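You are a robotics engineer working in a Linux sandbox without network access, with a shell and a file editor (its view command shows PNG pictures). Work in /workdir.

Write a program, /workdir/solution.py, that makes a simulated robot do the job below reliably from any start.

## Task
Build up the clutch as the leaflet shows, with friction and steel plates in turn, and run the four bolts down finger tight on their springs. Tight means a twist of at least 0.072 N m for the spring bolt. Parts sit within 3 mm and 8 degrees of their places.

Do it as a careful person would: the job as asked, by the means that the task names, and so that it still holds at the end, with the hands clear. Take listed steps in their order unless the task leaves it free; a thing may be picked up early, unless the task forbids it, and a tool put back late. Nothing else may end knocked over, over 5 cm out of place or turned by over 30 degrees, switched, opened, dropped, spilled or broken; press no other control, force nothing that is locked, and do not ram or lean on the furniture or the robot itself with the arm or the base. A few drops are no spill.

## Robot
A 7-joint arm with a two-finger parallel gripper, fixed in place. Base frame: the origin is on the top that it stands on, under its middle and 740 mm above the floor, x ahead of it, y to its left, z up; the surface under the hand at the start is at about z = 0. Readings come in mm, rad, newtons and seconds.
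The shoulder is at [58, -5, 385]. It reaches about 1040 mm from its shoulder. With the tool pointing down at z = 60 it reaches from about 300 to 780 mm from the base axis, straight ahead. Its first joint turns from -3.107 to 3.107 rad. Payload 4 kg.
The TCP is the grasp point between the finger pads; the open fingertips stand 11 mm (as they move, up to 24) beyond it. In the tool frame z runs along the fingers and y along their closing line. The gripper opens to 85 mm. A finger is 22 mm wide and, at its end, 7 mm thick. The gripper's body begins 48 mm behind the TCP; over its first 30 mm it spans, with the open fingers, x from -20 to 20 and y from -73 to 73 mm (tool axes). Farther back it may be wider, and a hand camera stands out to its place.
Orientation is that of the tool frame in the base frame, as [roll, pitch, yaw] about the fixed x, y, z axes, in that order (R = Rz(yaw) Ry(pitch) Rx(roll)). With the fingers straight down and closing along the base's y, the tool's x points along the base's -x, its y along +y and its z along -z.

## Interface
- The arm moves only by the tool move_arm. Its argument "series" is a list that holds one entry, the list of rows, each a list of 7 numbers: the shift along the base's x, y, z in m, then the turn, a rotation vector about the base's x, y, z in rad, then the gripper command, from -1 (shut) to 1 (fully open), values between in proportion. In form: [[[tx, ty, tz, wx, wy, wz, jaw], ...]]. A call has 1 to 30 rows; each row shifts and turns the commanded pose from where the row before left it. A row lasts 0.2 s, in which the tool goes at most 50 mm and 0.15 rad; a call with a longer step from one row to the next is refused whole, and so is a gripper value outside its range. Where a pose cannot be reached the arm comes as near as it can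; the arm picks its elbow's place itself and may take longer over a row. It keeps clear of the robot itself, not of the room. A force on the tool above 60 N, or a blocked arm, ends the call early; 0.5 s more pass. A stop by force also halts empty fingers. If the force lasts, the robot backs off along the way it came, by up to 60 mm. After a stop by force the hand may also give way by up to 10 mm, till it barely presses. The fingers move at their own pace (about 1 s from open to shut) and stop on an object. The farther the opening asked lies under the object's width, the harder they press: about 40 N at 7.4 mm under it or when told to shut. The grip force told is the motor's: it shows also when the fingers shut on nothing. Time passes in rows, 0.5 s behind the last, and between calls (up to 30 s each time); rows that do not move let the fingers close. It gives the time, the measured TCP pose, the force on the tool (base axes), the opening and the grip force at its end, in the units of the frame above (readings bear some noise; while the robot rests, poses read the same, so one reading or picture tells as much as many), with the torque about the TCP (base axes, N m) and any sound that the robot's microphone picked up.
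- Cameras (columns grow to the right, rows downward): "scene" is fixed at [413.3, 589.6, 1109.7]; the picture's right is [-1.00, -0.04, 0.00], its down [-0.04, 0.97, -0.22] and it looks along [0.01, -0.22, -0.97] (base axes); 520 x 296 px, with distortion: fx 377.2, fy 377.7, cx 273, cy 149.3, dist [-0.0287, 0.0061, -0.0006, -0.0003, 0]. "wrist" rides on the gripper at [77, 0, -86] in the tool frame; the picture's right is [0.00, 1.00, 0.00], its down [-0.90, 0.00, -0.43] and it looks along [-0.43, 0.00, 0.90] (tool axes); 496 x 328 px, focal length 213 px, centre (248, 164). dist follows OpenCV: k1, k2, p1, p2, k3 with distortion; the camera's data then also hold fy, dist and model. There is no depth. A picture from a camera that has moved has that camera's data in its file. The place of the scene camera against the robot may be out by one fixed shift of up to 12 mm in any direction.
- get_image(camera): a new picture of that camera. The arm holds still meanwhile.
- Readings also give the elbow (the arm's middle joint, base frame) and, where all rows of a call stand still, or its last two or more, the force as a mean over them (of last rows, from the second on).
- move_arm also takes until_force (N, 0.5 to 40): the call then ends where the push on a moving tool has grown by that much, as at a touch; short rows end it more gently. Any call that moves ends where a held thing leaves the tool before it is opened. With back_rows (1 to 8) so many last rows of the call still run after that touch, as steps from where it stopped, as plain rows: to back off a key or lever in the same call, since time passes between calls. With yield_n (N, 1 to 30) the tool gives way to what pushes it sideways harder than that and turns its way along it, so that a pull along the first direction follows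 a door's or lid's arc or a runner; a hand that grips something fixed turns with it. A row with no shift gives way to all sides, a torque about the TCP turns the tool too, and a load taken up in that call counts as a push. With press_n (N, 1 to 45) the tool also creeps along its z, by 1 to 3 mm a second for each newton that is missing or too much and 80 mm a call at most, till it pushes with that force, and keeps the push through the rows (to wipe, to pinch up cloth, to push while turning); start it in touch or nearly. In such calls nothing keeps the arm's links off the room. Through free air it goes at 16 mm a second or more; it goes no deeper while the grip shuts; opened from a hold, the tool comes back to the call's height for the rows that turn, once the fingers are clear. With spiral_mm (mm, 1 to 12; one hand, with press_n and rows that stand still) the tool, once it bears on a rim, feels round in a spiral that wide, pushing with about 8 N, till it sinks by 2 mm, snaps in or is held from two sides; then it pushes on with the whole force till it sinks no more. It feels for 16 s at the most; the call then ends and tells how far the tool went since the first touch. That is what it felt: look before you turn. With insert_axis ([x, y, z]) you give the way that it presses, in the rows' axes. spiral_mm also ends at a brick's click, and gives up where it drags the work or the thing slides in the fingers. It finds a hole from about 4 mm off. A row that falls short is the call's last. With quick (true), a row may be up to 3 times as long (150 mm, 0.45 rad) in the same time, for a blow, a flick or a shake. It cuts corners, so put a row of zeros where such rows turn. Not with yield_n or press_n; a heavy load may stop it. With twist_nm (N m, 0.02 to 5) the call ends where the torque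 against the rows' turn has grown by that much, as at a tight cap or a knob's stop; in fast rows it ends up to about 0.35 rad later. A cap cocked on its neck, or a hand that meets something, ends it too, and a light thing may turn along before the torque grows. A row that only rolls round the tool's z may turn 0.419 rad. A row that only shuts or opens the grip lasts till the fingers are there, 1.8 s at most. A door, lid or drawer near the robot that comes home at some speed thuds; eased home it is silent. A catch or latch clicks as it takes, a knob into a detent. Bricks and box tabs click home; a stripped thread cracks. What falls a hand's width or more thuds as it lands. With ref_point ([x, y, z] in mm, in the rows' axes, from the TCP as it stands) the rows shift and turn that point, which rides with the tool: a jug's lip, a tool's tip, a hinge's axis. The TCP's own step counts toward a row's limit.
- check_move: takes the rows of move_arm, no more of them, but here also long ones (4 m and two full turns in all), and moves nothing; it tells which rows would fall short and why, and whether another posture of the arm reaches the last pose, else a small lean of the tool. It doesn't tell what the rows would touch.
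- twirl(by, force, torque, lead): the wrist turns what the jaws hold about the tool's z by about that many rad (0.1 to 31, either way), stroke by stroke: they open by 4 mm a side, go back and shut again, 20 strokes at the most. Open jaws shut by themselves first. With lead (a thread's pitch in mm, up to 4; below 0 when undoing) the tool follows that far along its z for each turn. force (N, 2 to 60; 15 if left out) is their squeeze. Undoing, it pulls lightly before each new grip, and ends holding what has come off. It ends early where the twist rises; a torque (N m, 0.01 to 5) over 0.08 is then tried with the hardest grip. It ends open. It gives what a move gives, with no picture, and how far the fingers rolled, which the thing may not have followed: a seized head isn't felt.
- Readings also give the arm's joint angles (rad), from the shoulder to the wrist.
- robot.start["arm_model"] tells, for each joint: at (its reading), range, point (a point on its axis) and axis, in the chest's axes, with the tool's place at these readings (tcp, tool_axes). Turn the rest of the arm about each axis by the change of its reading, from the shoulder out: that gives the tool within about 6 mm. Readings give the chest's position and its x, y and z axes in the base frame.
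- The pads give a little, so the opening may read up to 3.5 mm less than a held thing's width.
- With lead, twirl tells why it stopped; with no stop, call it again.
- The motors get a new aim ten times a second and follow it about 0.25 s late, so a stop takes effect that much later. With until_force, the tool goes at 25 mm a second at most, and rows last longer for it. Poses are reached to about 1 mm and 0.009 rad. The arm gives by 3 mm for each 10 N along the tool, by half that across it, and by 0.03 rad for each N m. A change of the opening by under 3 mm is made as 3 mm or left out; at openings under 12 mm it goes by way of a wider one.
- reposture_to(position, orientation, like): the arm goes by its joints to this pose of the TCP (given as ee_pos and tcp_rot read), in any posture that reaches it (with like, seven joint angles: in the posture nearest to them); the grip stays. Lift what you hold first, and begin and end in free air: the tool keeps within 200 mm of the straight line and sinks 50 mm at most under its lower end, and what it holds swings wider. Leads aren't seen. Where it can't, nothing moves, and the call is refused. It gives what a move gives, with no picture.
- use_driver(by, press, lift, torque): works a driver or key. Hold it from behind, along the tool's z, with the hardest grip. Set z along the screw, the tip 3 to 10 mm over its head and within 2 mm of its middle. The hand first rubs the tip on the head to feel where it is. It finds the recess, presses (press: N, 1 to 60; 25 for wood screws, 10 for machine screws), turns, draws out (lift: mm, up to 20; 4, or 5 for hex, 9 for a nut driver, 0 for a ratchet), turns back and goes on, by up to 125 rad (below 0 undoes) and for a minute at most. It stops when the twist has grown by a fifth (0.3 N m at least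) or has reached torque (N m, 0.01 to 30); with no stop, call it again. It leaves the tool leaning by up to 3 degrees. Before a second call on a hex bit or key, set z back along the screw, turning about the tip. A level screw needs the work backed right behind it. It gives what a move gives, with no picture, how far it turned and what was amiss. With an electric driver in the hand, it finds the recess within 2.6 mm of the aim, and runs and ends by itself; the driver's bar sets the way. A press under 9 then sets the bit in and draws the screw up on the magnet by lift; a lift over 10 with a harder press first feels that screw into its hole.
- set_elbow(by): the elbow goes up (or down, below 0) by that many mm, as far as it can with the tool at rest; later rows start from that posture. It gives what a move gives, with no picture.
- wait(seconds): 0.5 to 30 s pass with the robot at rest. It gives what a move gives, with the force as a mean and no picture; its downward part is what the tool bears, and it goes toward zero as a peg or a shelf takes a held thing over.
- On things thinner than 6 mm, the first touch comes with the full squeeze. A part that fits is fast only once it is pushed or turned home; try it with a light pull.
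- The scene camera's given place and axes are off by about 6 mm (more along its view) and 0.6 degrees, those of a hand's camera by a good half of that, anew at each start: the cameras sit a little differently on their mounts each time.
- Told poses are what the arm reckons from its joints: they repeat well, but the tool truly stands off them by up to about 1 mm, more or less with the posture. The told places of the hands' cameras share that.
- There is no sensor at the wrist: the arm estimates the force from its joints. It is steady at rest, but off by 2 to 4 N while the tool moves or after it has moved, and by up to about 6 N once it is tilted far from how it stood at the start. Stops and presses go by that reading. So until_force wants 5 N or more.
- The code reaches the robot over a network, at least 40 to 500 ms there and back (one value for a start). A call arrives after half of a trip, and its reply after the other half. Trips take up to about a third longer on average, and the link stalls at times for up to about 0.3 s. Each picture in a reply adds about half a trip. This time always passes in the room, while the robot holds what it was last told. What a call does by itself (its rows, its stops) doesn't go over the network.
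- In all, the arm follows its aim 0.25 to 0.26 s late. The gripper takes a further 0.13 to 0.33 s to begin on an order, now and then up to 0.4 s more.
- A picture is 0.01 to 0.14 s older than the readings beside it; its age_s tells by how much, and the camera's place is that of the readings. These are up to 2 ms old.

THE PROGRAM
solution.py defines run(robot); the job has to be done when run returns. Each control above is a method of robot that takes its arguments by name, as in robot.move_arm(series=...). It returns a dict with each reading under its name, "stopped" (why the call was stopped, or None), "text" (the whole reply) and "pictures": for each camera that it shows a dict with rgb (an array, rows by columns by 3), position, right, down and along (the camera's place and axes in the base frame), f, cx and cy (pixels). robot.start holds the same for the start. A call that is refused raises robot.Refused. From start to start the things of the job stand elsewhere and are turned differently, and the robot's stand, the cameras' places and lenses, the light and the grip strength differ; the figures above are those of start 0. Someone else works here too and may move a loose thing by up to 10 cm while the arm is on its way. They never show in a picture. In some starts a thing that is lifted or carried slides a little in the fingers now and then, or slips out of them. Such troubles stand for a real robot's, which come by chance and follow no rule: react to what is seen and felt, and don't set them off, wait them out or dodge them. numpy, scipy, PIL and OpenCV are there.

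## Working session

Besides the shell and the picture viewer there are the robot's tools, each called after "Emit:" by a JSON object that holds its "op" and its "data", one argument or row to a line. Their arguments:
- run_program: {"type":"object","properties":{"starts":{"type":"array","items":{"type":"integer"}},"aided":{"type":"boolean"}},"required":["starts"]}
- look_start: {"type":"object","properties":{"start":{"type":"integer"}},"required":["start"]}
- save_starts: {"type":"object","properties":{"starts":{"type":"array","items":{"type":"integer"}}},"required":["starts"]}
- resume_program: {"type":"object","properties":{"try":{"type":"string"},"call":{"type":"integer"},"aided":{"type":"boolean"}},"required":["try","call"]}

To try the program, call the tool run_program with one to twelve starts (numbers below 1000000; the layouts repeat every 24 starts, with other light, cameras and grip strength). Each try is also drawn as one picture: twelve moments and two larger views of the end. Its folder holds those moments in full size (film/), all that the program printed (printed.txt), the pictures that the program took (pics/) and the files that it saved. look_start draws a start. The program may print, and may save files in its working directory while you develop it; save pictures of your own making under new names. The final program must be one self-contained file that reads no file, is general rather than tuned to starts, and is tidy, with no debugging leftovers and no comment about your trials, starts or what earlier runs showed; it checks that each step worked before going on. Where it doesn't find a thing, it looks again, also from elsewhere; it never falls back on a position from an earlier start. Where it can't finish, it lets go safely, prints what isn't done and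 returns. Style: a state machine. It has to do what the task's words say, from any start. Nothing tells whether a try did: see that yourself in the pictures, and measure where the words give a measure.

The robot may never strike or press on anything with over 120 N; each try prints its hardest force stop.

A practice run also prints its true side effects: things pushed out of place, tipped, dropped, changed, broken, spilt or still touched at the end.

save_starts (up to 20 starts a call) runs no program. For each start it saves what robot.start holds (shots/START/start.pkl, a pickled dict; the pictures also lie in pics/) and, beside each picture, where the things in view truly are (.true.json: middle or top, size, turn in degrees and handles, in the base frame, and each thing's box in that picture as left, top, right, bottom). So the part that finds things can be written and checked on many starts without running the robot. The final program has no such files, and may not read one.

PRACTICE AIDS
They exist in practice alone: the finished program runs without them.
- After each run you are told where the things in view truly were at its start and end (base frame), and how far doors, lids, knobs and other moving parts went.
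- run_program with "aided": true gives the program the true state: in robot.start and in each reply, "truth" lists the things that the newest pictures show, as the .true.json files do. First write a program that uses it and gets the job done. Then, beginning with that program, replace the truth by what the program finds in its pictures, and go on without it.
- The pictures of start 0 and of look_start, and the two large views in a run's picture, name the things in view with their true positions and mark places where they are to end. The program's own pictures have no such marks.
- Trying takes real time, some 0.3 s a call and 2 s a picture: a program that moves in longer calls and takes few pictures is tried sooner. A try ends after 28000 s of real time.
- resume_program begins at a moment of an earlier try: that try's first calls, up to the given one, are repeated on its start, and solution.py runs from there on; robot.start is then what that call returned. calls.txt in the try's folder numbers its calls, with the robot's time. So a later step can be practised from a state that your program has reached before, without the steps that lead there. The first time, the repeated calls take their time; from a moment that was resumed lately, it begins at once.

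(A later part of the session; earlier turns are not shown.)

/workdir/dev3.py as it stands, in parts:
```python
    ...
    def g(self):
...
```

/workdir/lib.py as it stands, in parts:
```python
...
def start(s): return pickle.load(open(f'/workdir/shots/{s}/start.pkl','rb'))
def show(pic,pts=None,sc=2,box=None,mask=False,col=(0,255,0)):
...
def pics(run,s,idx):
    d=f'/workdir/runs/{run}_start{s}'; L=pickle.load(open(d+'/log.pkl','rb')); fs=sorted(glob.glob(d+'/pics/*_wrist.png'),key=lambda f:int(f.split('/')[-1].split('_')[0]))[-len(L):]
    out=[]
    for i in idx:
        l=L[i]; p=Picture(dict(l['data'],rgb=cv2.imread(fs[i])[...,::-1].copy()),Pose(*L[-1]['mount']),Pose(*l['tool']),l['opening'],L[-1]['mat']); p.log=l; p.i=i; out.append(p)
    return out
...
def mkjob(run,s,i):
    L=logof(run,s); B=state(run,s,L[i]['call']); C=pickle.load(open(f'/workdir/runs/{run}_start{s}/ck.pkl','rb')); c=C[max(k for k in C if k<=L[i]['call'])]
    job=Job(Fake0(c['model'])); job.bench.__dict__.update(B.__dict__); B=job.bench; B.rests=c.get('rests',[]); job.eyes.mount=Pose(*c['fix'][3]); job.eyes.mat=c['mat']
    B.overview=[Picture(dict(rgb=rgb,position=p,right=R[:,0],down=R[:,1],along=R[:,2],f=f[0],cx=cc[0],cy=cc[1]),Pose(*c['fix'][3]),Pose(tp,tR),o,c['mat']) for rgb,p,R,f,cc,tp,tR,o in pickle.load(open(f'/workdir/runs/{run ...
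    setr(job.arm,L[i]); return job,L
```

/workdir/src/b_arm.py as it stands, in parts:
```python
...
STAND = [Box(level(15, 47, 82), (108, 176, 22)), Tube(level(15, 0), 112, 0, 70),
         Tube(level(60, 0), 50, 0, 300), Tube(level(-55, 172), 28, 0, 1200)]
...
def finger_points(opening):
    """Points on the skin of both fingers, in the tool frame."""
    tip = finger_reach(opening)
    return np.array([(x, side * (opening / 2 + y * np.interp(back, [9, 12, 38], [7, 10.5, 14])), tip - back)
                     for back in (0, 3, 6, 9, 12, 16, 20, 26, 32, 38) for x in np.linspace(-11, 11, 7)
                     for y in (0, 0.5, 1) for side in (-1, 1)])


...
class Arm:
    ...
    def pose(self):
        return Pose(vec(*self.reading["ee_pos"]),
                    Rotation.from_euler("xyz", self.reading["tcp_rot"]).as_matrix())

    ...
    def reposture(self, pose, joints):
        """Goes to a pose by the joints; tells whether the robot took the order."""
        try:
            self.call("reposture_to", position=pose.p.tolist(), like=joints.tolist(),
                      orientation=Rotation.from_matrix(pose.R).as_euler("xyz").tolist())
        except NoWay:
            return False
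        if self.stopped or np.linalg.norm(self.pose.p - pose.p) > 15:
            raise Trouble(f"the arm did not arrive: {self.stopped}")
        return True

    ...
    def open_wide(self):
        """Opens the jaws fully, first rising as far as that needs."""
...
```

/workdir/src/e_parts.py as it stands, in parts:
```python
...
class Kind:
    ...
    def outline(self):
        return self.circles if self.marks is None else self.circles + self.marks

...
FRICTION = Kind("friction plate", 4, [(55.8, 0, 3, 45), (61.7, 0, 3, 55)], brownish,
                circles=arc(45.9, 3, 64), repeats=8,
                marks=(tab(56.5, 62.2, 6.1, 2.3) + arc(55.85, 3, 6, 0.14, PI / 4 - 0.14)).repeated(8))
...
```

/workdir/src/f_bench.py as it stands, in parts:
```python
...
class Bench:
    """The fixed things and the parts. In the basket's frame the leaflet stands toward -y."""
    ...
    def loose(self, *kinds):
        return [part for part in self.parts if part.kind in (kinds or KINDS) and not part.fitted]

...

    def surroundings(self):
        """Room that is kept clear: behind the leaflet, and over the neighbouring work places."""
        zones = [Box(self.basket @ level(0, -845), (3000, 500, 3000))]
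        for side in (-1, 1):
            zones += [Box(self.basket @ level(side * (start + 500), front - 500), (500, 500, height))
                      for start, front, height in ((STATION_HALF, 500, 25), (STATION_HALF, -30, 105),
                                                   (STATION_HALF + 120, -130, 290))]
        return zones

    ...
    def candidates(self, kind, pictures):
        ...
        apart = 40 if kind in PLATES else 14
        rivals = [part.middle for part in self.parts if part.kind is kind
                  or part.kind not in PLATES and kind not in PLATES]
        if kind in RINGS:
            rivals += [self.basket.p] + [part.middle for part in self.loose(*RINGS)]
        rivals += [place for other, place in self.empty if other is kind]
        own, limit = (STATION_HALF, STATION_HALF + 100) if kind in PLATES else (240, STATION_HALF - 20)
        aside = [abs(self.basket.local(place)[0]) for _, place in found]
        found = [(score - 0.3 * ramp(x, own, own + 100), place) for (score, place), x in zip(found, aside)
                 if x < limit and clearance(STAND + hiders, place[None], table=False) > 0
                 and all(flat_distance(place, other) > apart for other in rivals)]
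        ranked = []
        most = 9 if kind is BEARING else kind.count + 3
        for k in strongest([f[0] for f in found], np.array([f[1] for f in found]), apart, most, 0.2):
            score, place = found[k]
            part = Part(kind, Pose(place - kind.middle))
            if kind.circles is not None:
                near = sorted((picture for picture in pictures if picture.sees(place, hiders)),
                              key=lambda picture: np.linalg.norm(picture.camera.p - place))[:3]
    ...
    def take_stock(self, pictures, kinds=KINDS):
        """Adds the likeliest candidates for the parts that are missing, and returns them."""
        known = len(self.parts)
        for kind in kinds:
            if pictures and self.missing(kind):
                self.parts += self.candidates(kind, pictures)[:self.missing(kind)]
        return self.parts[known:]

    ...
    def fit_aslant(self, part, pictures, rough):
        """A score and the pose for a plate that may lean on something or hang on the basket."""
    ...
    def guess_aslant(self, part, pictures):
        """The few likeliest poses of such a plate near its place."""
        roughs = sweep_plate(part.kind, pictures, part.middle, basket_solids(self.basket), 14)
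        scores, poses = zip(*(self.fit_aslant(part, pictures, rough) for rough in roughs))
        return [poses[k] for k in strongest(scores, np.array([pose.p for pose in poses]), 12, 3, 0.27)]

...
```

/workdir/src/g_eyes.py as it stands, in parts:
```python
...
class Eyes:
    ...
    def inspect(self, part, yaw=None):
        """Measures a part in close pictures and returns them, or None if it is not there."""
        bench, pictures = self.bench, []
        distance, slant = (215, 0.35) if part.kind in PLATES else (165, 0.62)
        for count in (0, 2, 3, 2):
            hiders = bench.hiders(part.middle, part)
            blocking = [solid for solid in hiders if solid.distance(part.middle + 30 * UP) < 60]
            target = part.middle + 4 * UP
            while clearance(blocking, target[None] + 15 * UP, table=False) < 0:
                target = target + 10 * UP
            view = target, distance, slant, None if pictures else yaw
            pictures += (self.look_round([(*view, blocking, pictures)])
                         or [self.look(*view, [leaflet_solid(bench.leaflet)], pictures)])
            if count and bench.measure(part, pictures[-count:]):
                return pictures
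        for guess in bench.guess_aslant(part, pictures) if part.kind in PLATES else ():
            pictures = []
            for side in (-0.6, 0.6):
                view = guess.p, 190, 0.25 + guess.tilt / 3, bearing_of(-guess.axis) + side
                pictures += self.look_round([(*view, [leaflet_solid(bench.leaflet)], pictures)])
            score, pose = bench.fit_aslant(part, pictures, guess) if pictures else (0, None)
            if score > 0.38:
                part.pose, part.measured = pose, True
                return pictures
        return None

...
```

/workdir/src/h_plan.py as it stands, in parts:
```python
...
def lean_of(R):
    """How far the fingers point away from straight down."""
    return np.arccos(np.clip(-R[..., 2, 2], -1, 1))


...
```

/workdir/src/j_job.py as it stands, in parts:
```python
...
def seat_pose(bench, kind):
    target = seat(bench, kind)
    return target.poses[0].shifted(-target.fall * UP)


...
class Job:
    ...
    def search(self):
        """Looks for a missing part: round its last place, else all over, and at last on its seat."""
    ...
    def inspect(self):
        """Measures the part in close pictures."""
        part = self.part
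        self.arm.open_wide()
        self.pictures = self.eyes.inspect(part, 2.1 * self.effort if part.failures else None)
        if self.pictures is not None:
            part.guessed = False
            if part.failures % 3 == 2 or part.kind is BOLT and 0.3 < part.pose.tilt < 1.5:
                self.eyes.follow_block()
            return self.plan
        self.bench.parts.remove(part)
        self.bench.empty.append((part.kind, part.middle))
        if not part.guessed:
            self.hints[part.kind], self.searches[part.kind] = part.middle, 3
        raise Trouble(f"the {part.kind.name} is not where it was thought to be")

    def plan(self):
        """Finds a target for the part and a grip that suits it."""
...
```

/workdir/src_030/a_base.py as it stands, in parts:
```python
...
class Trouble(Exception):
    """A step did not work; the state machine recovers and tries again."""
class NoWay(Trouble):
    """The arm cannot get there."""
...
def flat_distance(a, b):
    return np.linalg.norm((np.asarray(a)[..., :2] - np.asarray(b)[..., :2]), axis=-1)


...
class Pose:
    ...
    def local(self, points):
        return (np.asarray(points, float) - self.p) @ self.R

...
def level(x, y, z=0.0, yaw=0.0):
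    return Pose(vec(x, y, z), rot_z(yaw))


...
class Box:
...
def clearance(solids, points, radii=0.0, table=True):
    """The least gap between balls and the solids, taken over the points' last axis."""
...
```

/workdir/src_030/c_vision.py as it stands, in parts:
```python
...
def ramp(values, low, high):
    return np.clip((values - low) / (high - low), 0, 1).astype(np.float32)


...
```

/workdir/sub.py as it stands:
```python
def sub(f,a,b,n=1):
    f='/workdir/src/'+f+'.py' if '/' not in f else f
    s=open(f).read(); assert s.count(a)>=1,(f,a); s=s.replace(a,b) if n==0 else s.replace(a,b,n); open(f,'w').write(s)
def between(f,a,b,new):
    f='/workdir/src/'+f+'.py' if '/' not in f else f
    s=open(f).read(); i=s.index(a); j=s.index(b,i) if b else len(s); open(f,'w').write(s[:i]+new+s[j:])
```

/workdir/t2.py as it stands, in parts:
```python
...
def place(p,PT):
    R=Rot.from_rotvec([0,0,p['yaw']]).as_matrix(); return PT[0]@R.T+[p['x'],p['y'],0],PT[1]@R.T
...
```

```bash
cd /workdir && grep -h -B1 "Trouble: the arm did not arrive" runs/015_start16/printed.txt runs/023_start22/printed.txt | cut -c1-300; grep -h "did not arrive" runs/013_start12/printed.txt | cut -c1-200 | head -3; cat src/h_plan.py | sed -n 1,178p
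```

```text
Trouble: the bolt is caught on something
Trouble: the arm did not arrive: the arm was blocked; the commanded pose is now the measured one
--
#444/118 900s !! put ('bolt', 14) tcp [44.3 15.7 102.7] w 0.00 the force on the tool passed its limit at 70 N (the readings are from after the 
Trouble: the arm did not arrive: the force on the tool passed its limit at 70 N (the readings are from after the stop); the commanded pose is now the measured one
clutch pressure plate 0 0 the arm did not arrive: the force on the tool passed its limit at 72 N (the readings are from after the stop); the commanded pose is now the measured one
# ---------------------------------------------------------------------------------------------
# Planning how a part is held and where it is let go
# ---------------------------------------------------------------------------------------------

MOST_LEAN = np.radians(51)
HOVER = 36.0                                 # the hand stops this far above a grip to look
LET_GO = 4.0                                 # the jaws open by this much to let go
ROLLS = (0.0, 0.17, 0.3)


@dataclass
class Pinch:
    """A place to hold a part: the pads close along the y of a frame given in the part's own."""
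    frame: Pose
    width: float
    depth: float                             # how far the fingertips should reach past its origin
    cost: float = 0.0
    sure: bool = True                        # False if the part may turn as the jaws shut


def wall_pinch(radius, angle, z, width, cost=0.0, roll=0.0):
    """A pinch across a ring's wall. With a roll the hand leans out, which lets the arm reach farther."""
    frame = Pose(radius * heading(angle) + z * UP, rot_z(angle - PI / 2) @ rot(vec(-roll, 0, 0)))
    return Pinch(frame, width * np.cos(roll) + 2 * z * np.sin(roll), 7.5, cost + 4 * roll)


def rough_pinches(part):
    """Pinches across a small part from any side, to lift it out of a tight place."""
    points, pinches = part.pose(part.kind.points()), []
    for yaw in TURNS[:1 if abs(part.pose.axis[2]) > 0.97 else 12]:
        across = Pose(part.middle, rot_z(yaw)).local(points)
        low, high = across.min(0), across.max(0)
        frame = Pose(part.middle, rot_z(yaw)) @ Pose((low + high) / 2)
        pinches.append(Pinch(part.pose.inverse @ frame, high[1] - low[1], 7.0, sure=False))
    return pinches


HEAD_PINCH = Pinch(level(0, 0, 5.2), 11.0, 3.2)
PINCHES = {
    FRICTION: [wall_pinch(*wall, roll) for roll in ROLLS
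               for wall in ((49.7, PI / 8, 1.5, 11.7, 0.0), (52.6, 0.0, 1.5, 17.5, 0.5))],
    STEEL: [wall_pinch(48.5, PI / 12, 1.0, 14.0, 0.1)]
    + [wall_pinch(48.0, 0.0, 1.0, 14.5, 0.0, roll) for roll in ROLLS],
    PRESSURE: [Pinch(level(0, 0, 14.5), 33.2, 5.0)],
    BEARING: [Pinch(level(0, 0, 6.0), 26.0, 3.0)],
    PIN: [Pinch(level(0, 0, 18.8), 15.0, 5.0), Pinch(level(0, 0, 5.0), 8.4, 5.0, 0.5)],
    SPRING: [Pinch(level(0, 0, 19.0), 17.0, 7.0)],
    BOLT: [Pinch(level(0, 0, 0.6), 19.0, 7.0)],
}


@dataclass
class Target:
    """Where a part may be put, as poses that are all as good, and what that asks of the grip."""
    name: str
    poses: list
    drop: float                              # how far above it the part may be let go
    top: float                               # the height of the things round it
    lean: float = MOST_LEAN
    pinches: list = None
    snug: bool = False                       # whether it may have to be felt for
    press: float = 0.0                       # how far the hand aims beyond it, to be sure of a touch
    fall: float = 0.0                        # how far the part slides on by itself


@dataclass
class Grip:
    pinch: Pinch
    hold: Pose                               # the tool in the part's frame
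    start: Pose                              # the part, turned about its z to suit the hold
    gape: float                              # the opening before the jaws shut


def way_up(R):
    """The way that a tool comes down and leaves: as upright as it can be along its pads."""
    return unit(UP - R[:, 1] * R[2, 1])


def lean_of(R):
    """How far the fingers point away from straight down."""
    return np.arccos(np.clip(-R[..., 2, 2], -1, 1))


class Planner:
    """Finds the cheapest way to take a part and put it on a target."""

    def __init__(self, arm, bench, part, clutter=()):
        self.arm, self.part = arm, part
        self.solids = bench.obstacles(part) + list(clutter)
        self.reach_costs = {}
        self.work = 0                        # tool poses that have been tried against the solids

    def reach_cost(self, tool):
        """How awkward it is for the arm to come down to a pose; infinite if it cannot."""
        key = tuple(np.round(np.r_[tool.p / 12, 40 * tool.R[:, 1:].ravel()]))
        if key not in self.reach_costs:
            cost, near = np.inf, self.arm.joints
            above = self.arm.choose(tool.shifted((HOVER + 12) * way_up(tool.R)), self.solids, near)
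            if above:
                below = self.arm.choose(tool, self.solids, above[1])
                if below and np.abs(below[1] - above[1]).max() < 0.7:
                    cost = 0.4 * (above[0] + below[0])
            self.reach_costs[key] = cost
        return self.reach_costs[key]

    def gaps(self, tools, openings, rise=0.0, extra=()):
        """For each tool pose, the least gap round the fingers and that round the rest of the hand."""
        p, R = np.array([tool.p for tool in tools]) + rise * UP, np.array([tool.R for tool in tools])
        self.work += len(tools) + 4
        tips, balls = p + 10 * R[:, :, 2], hand_balls(openings[-1])
        fingers = np.vstack([finger_points(round(opening)) for opening in openings])
        near = [solid for solid in self.solids + list(extra) if solid.distance(tips).min() < 55]
        body = clearance(self.solids, p[:, None] + np.einsum("nij,kj->nki", R, balls[:, :3]), balls[:, 3])
        return clearance(near, p[:, None] + np.einsum("nij,kj->nki", R, fingers)), body

    def cheapest(self, tools, costs):
        """The least total cost among the tool poses, with its index."""
        best = np.inf, None
        for k in np.argsort(costs):
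            if costs[k] >= best[0]:
                break
            best = min(best, (costs[k] + self.reach_cost(tools[k]), k), key=lambda item: item[0])
        return best

    def best_grip(self, pinch, hold):
        """The cost and the grip that suit a hold best."""
        kind, pose = self.part.kind, self.part.pose
        turns = (np.arange(kind.repeats) * 2 * PI / kind.repeats if kind.marks is not None
                 else TURNS if abs(pose.axis[2]) > 0.97 else [0.0])
        starts = [start for start in map(pose.turned, turns)
                  if np.linalg.norm(start(hold((0, 0, -WRIST))) - SHOULDER) < UPPER_ARM + FOREARM - 7]
        tools, best = [start @ hold for start in starts], (np.inf, None)
        for spare, penalty in ((10, 0.0), (6, 0.5), (3.5, 1.5))[:2 if pinch.sure else 3]:
            if best[0] <= penalty or not starts:
                break
            openings = (pinch.width + 2, pinch.width + spare)
            fingers, body = self.gaps(tools, openings)
            costs = np.where((fingers > 0.5) & (body > 3), penalty, np.inf)
            if np.isfinite(costs).any():
                aside, _ = self.gaps(tools, openings, 4.0)
                costs += 0.3 * np.maximum(0, 4 - aside) + 0.04 * np.maximum(0, 15 - body)
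                costs += [sum(angle_between(tool.R, R) < 0.5 for R in self.part.shunned) for tool in tools]
                if kind in PLATES:
                    costs += [3 * max(0, lean_of(tool.R) - lean_of(hold.R) - 0.15) ** 2 for tool in tools]
                cost, k = self.cheapest(tools, costs)
                if cost < best[0]:
                    best = cost, Grip(pinch, hold, starts[k], pinch.width + spare)
        return best

    def rises(self, pinch, hold, goals, drop):
        """For each goal, how far above it the hand is clear enough to let go."""
        tools = [goal @ hold for goal in goals]
        openings = (pinch.width, pinch.width + LET_GO)
        rises, open_ones = np.full(len(tools), np.inf), np.arange(len(tools))
        rise = 0.0
        while rise <= drop and len(open_ones):
            fingers, body = self.gaps([tools[k] for k in open_ones], openings, rise)
            short = np.maximum(1.0 - fingers, 5.0 - body)
            rises[open_ones[short <= 0]] = rise
            open_ones = open_ones[short > 0]
            rise += max(0.5, short[short > 0].min(initial=99))
        return rises

    def best_goal(self, pinch, hold, target):
        """The cost, and the pose on the target with the height above it, that suit a hold best."""
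        goals = [goal for goal in target.poses if lean_of(goal.R @ hold.R) < target.lean + 0.02]
        if not goals:
            return np.inf, None
        rises = self.rises(pinch, hold, goals, target.drop)
        if not np.isfinite(rises).any():
            return np.inf, None
        tools = [(goal @ hold).shifted(min(rise, target.drop) * UP) for goal, rise in zip(goals, rises)]
        _, body = self.gaps(tools, (pinch.width,))
        cost, k = self.cheapest(tools, 0.06 * rises + 0.04 * np.maximum(0, 15 - body))
        return cost, None if k is None else (goals[k], rises[k])

    def holds(self, target):
        """Pinches with tool poses in the part's frame, each with a cost, the cheapest first."""
```

```bash
cd /workdir && cat > p18.py <<'EOF'
from sub import *
sub('b_arm','''        if self.stopped or np.linalg.norm(self.pose.p - pose.p) > 15:
            raise Trouble(f"the arm did not arrive: {self.stopped}")
''','''        if "near the robot" in self.stopped:
            raise NoWay("the arm has halted short of its own body")
        if self.stopped or np.linalg.norm(self.pose.p - pose.p) > 15:
            raise Trouble(f"the arm did not arrive: {self.stopped}")
''')
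sub('f_bench','''        found = [(score - 0.3 * ramp(x, own, own + 100), place) for (score, place), x in zip(found, aside)
                 if x < limit and clearance(STAND + hiders, place[None], table=False) > 0
''','''        taken = STAND + hiders + [self.behind_leaflet()]
        found = [(score - 0.3 * ramp(x, own, own + 100), place) for (score, place), x in zip(found, aside)
                 if x < limit and clearance(taken, place[None], table=False) > 0
''')
sub('f_bench','''    def surroundings(self):
        """Room that is kept clear: behind the leaflet, and over the neighbouring work places."""
        zones = [Box(self.basket @ level(0, -845), (3000, 500, 3000))]
''','''    def behind_leaflet(self):
        return Box(self.basket @ level(0, -845), (3000, 500, 3000))

    def surroundings(self):
        """Room that is kept clear: behind the leaflet, and over the neighbouring work places."""
        zones = [self.behind_leaflet()]
''')
sub('g_eyes','if score > 0.38:','if score > 0.3:')
sub('j_job','''        """Measures the part in close pictures."""
        part = self.part
        self.arm.open_wide()
        self.pictures = self.eyes.inspect(part, 2.1 * self.effort if part.failures else None)
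''','''        """Measures the part in close pictures. One that stays out of view is looked for anew."""
        part = self.part
        self.arm.open_wide()
        try:
            self.pictures = self.eyes.inspect(part, 2.1 * self.effort if part.failures else None)
        except NoWay:
            if part.measured or part.failures < 2:
                raise
            self.pictures = None
''')
EOF
python p18.py; cat > t56.py <<'EOF'
exec(open('lib.py').read())
job,L=mkjob('038',1002,54); B=job.bench
print([(p.kind.name[:3],B.basket.local(p.middle).round().tolist(),p.fitted) for p in B.parts if p.kind is FRICTION])
B2=Bench(24); B2.basket,B2.leaflet,B2.block=B.basket,B.leaflet,B.block; B2.take_stock(B.overview,[FRICTION]); print([B.basket.local(p.middle).round().tolist() for p in B2.parts])
part=min(B.loose(FRICTION),key=lambda p:flat_distance(p.middle,B.basket((404,-13,0)))); part.pose=seat_pose(B,FRICTION); part.measured=False
def note(*a): pass
G=B.guess_aslant(part,pics('038',1002,range(49,53))); print([(B.basket.local(g.p).round(),np.degrees(g.tilt).round()) for g in G])
P=pics('038',1002,[53,54]); sc,pose=B.fit_aslant(part,P,G[0]); print(sc,B.basket.local(pose.p),np.degrees(pose.tilt))
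part.pose,part.measured=pose,True; job.part=part; job.pictures=P
t0=time.time(); job.plan(); g=job.grip; print(job.target.name,np.degrees(lean_of(g.start.R@g.hold.R)),B.basket.local((g.start@g.hold).p),time.time()-t0)
T=g.start@g.hold
cv2.imwrite('v/a.png',np.hstack([show(p,np.vstack([pose(FRICTION.outline.points),T(finger_points(round(g.gape)))]),3,320) for p in P]))
EOF
python t56.py
```

```text
[('fri', [405.0, -13.0, 14.0], False), ('fri', [0.0, 0.0, 43.0], np.True_), ('fri', [59.0, -459.0, 21.0], False), ('fri', [0.0, 0.0, 48.0], np.True_)]
[[405.0, -13.0, 14.0], [251.0, -40.0, 15.0], [223.0, 114.0, 15.0], [377.0, 140.0, 11.0]]
[(array([53., -1., 50.]), np.float64(54.0)), (array([13., 89., 58.]), np.float64(65.0))]
0.36952072599281865 [52.6967021  -1.7071089  48.84444848] 54.93949149013088
basket 39.433300849196854 [ 38.32321689 -15.7999192  101.83704321] 2.9781064987182617
```

View /workdir/v/a.png

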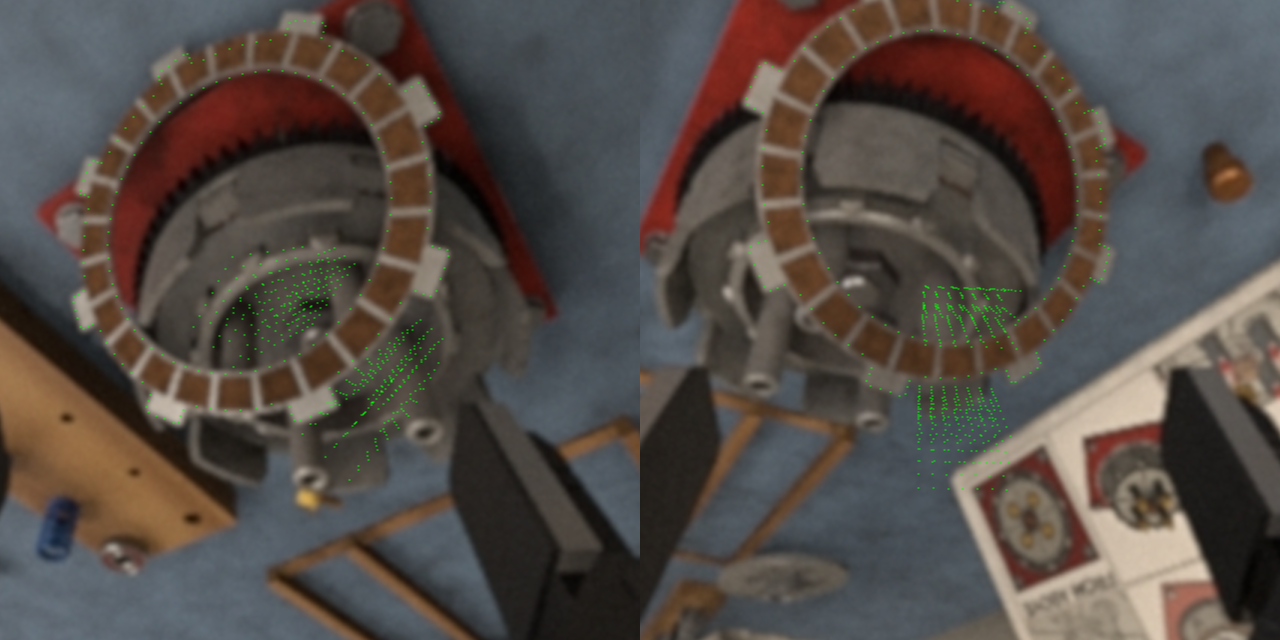

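```bash
cd /workdir && python - <<'EOF'
import glob,re,numpy as np,collections
H=collections.defaultdict(list);S=collections.defaultdict(list);M=collections.defaultdict(list)
for f in glob.glob('runs/02[3-6]_*/printed.txt')+glob.glob('runs/03[08]_*/printed.txt'):
    L=[l.replace(' plate','') for l in open(f)]
    for i,l in enumerate(L):
        m=re.search(r' hover (friction|steel|pressure|release) ?[a-z]* (\S+) \[(\S+) (\S+)',l)
        if m: H[m.group(1)].append((float(m.group(2)),f[5:18],l.split()[0],round(np.hypot(float(m.group(3)),float(m.group(4))),1),'X' if '!!' in L[i+1] else ''))
        m=re.search(r' seat (friction|steel|pressure) (\S+) (\S+) ',l)
        if m and 'True' in L[i+1] and ' check ' in L[i+1]: S[m.group(1)].append((float(m.group(2)),float(m.group(3))))
        m=re.search(r' measure (friction|steel|pressure) \d (\S+) ',l)
        if m and '=====' in L[i+1]: M[m.group(1)].append(float(m.group(2)))
for k,v in H.items(): print(k,len(v),sorted(v)[:9])
for k,v in S.items(): v=np.array(v); print('seat',k,len(v),np.sort(v[:,0])[:8],np.sort(v[:,1])[:8])
for k,v in M.items(): print('meas',k,len(v),np.sort(v)[:10])
EOF
```

```text
pressure 124 [(0.07, '023_start2/pr', '#227/64', np.float64(2.6), 'X'), (0.08, '023_start9/pr', '#246/68', np.float64(0.5), 'X'), (0.09, '025_start106/', '#459/131', np.float64(1.4), 'X'), (0.14, '026_start123/', '#253/68', np.float64(1.0), 'X'), (0.51, '025_start98/p', '#464/144', np.float64(1.4), ''), (0.54, '025_start98/p', '#513/161', np.float64(1.2), ''), (0.55, '025_start98/p', '#490/153', np.float64(1.0), ''), (0.65, '025_start101/', '#447/112', np.float64(0.4), ''), (0.7, '025_start101/', '#401/102', np.float64(0.3), '')]
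friction 268 [(0.54, '025_start96/p', '#81/25', np.float64(1.2), ''), (0.55, '038_start1002', '#157/43', np.float64(1.1), ''), (0.56, '025_start104/', '#95/30', np.float64(0.4), ''), (0.58, '025_start103/', '#331/88', np.float64(0.4), ''), (0.59, '038_start1002', '#227/70', np.float64(1.2), ''), (0.6, '038_start1002', '#99/29', np.float64(0.9), ''), (0.61, '025_start97/p', '#269/67', np.float64(0.9), ''), (0.62, '025_start102/', '#375/93', np.float64(0.7), ''), (0.62, '025_start102/', '#66/21', np.float64(0.1), '')]
steel 208 [(0.24, '025_start96/p', '#377/113', np.float64(1.1), 'X'), (0.65, '023_start6/pr', '#123/36', np.float64(1.2), ''), (0.65, '030_start150/', '#132/36', np.float64(0.4), ''), (0.66, '026_start121/', '#137/40', np.float64(0.1), ''), (0.66, '026_start126/', '#120/36', np.float64(0.3), ''), (0.66, '038_start1031', '#156/50', np.float64(0.2), ''), (0.67, '023_start2/pr', '#118/36', np.float64(0.1), ''), (0.67, '023_start3/pr', '#136/40', np.float64(0.6), ''), (0.67, '025_start101/', '#145/40', np.float64(0.5), '')]
release 58 [(0.62, '023_start22/p', '#275/77', np.float64(0.6), ''), (0.66, '030_start140/', '#359/75', np.float64(0.4), ''), (0.68, '038_start1004', '#311/75', np.float64(0.4), ''), (0.7, '023_start6/pr', '#281/73', np.float64(0.9), ''), (0.71, '026_start120/', '#277/75', np.float64(0.1), ''), (0.71, '026_start131/', '#265/75', np.float64(0.3), ''), (0.71, '030_start133/', '#302/75', np.float64(0.5), ''), (0.72, '026_start121/', '#285/75', np.float64(0.4), ''), (0.73, '030_start150/', '#301/75', np.float64(0.3), '')]
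seat friction 233 [0.4  0.49 0.5  0.5  0.5  0.5  0.5  0.5 ] [0.65 0.65 0.66 0.66 0.67 0.67 0.67 0.67]
seat steel 175 [0.49 0.53 0.53 0.53 0.54 0.54 0.54 0.58] [0.74 0.75 0.8  0.86 0.87 0.89 0.91 0.91]
seat pressure 53 [0.7  0.7  0.71 0.72 0.72 0.73 0.73 0.74] [0. 0. 0. 0. 0. 0. 0. 0.]
meas pressure 124 [0.52 0.54 0.58 0.66 0.68 0.7  0.72 0.73 0.74 0.76]
meas friction 244 [0.54 0.55 0.55 0.56 0.57 0.57 0.57 0.58 0.58 0.59]
meas steel 190 [0.55 0.74 0.74 0.78 0.78 0.78 0.78 0.79 0.79 0.79]
```

```bash
cd /workdir && ls && wc -l src/* && cat build.py
```

```text
build.py
cks.py
dev1.py
dev2.py
dev3.py
devbase.py
e1.py
e2.py
e3.py
e4.py
exp.py
final_031.py
g1.pkl
g2.pkl
geo.py
hold.pkl
known.py
lg.py
lib.py
light.pkl
mock.py
o0.txt
o1.txt
p1.py
p10.py
p11.py
p12.py
p13.py
p14.py
p15.py
p16.py
p17.py
p18.py
p2.py
p3.py
p4.py
p5.py
p6.py
p7.py
p8.py
p9.py
pics
rp.pkl
runs
shots
side.pkl
solution.py
src
src_015
src_016
src_023
src_024
src_025
src_026
src_030
start0
sub.py
summ.py
t1.py
t10.py
t11.py
t12.py
t13.py
t14.py
t15.py
t16.py
t17.py
t18.py
t19.py
t2.py
t20.py
t21.py
t22.py
t23.py
t24.py
t25.py
t26.py
t27.py
t28.py
t29.py
t3.py
t30.py
t31.py
t32.py
t33.py
t34.py
t35.py
t36.py
t37.py
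t38.py
t39.py
t4.py
t40.py
t41.py
t42.py
t43.py
t44.py
t45.py
t46.py
t47.py
t48.py
t49.py
t5.py
t50.py
t51.py
t52.py
t53.py
t54.py
t55.py
t56.py
t6.py
t7.py
t8.py
t9.py
undefined.py
unused.py
util.py
v
x1.py
x2.py
x3.py
x4.py
x5.py
x6.py
x7.py
   217 src/a_base.py
   348 src/b_arm.py
   366 src/c_vision.py
   167 src/d_shapes.py
   326 src/e_parts.py
   252 src/f_bench.py
   203 src/g_eyes.py
   220 src/h_plan.py
   219 src/i_hand.py
   322 src/j_job.py
  2640 total
import sys,glob,re
src=''.join(open(f).read() for f in sorted(glob.glob('/workdir/src/*.py')))
if len(sys.argv)==1: src=re.sub(r'(?m)^\s*note\(.*\)\n','',src)
for extra in sys.argv[1:]: src+='\n'+open(extra).read()
open('/workdir/solution.py','w').write(src.rstrip()+'\n'); compile(src,'s','exec')
```

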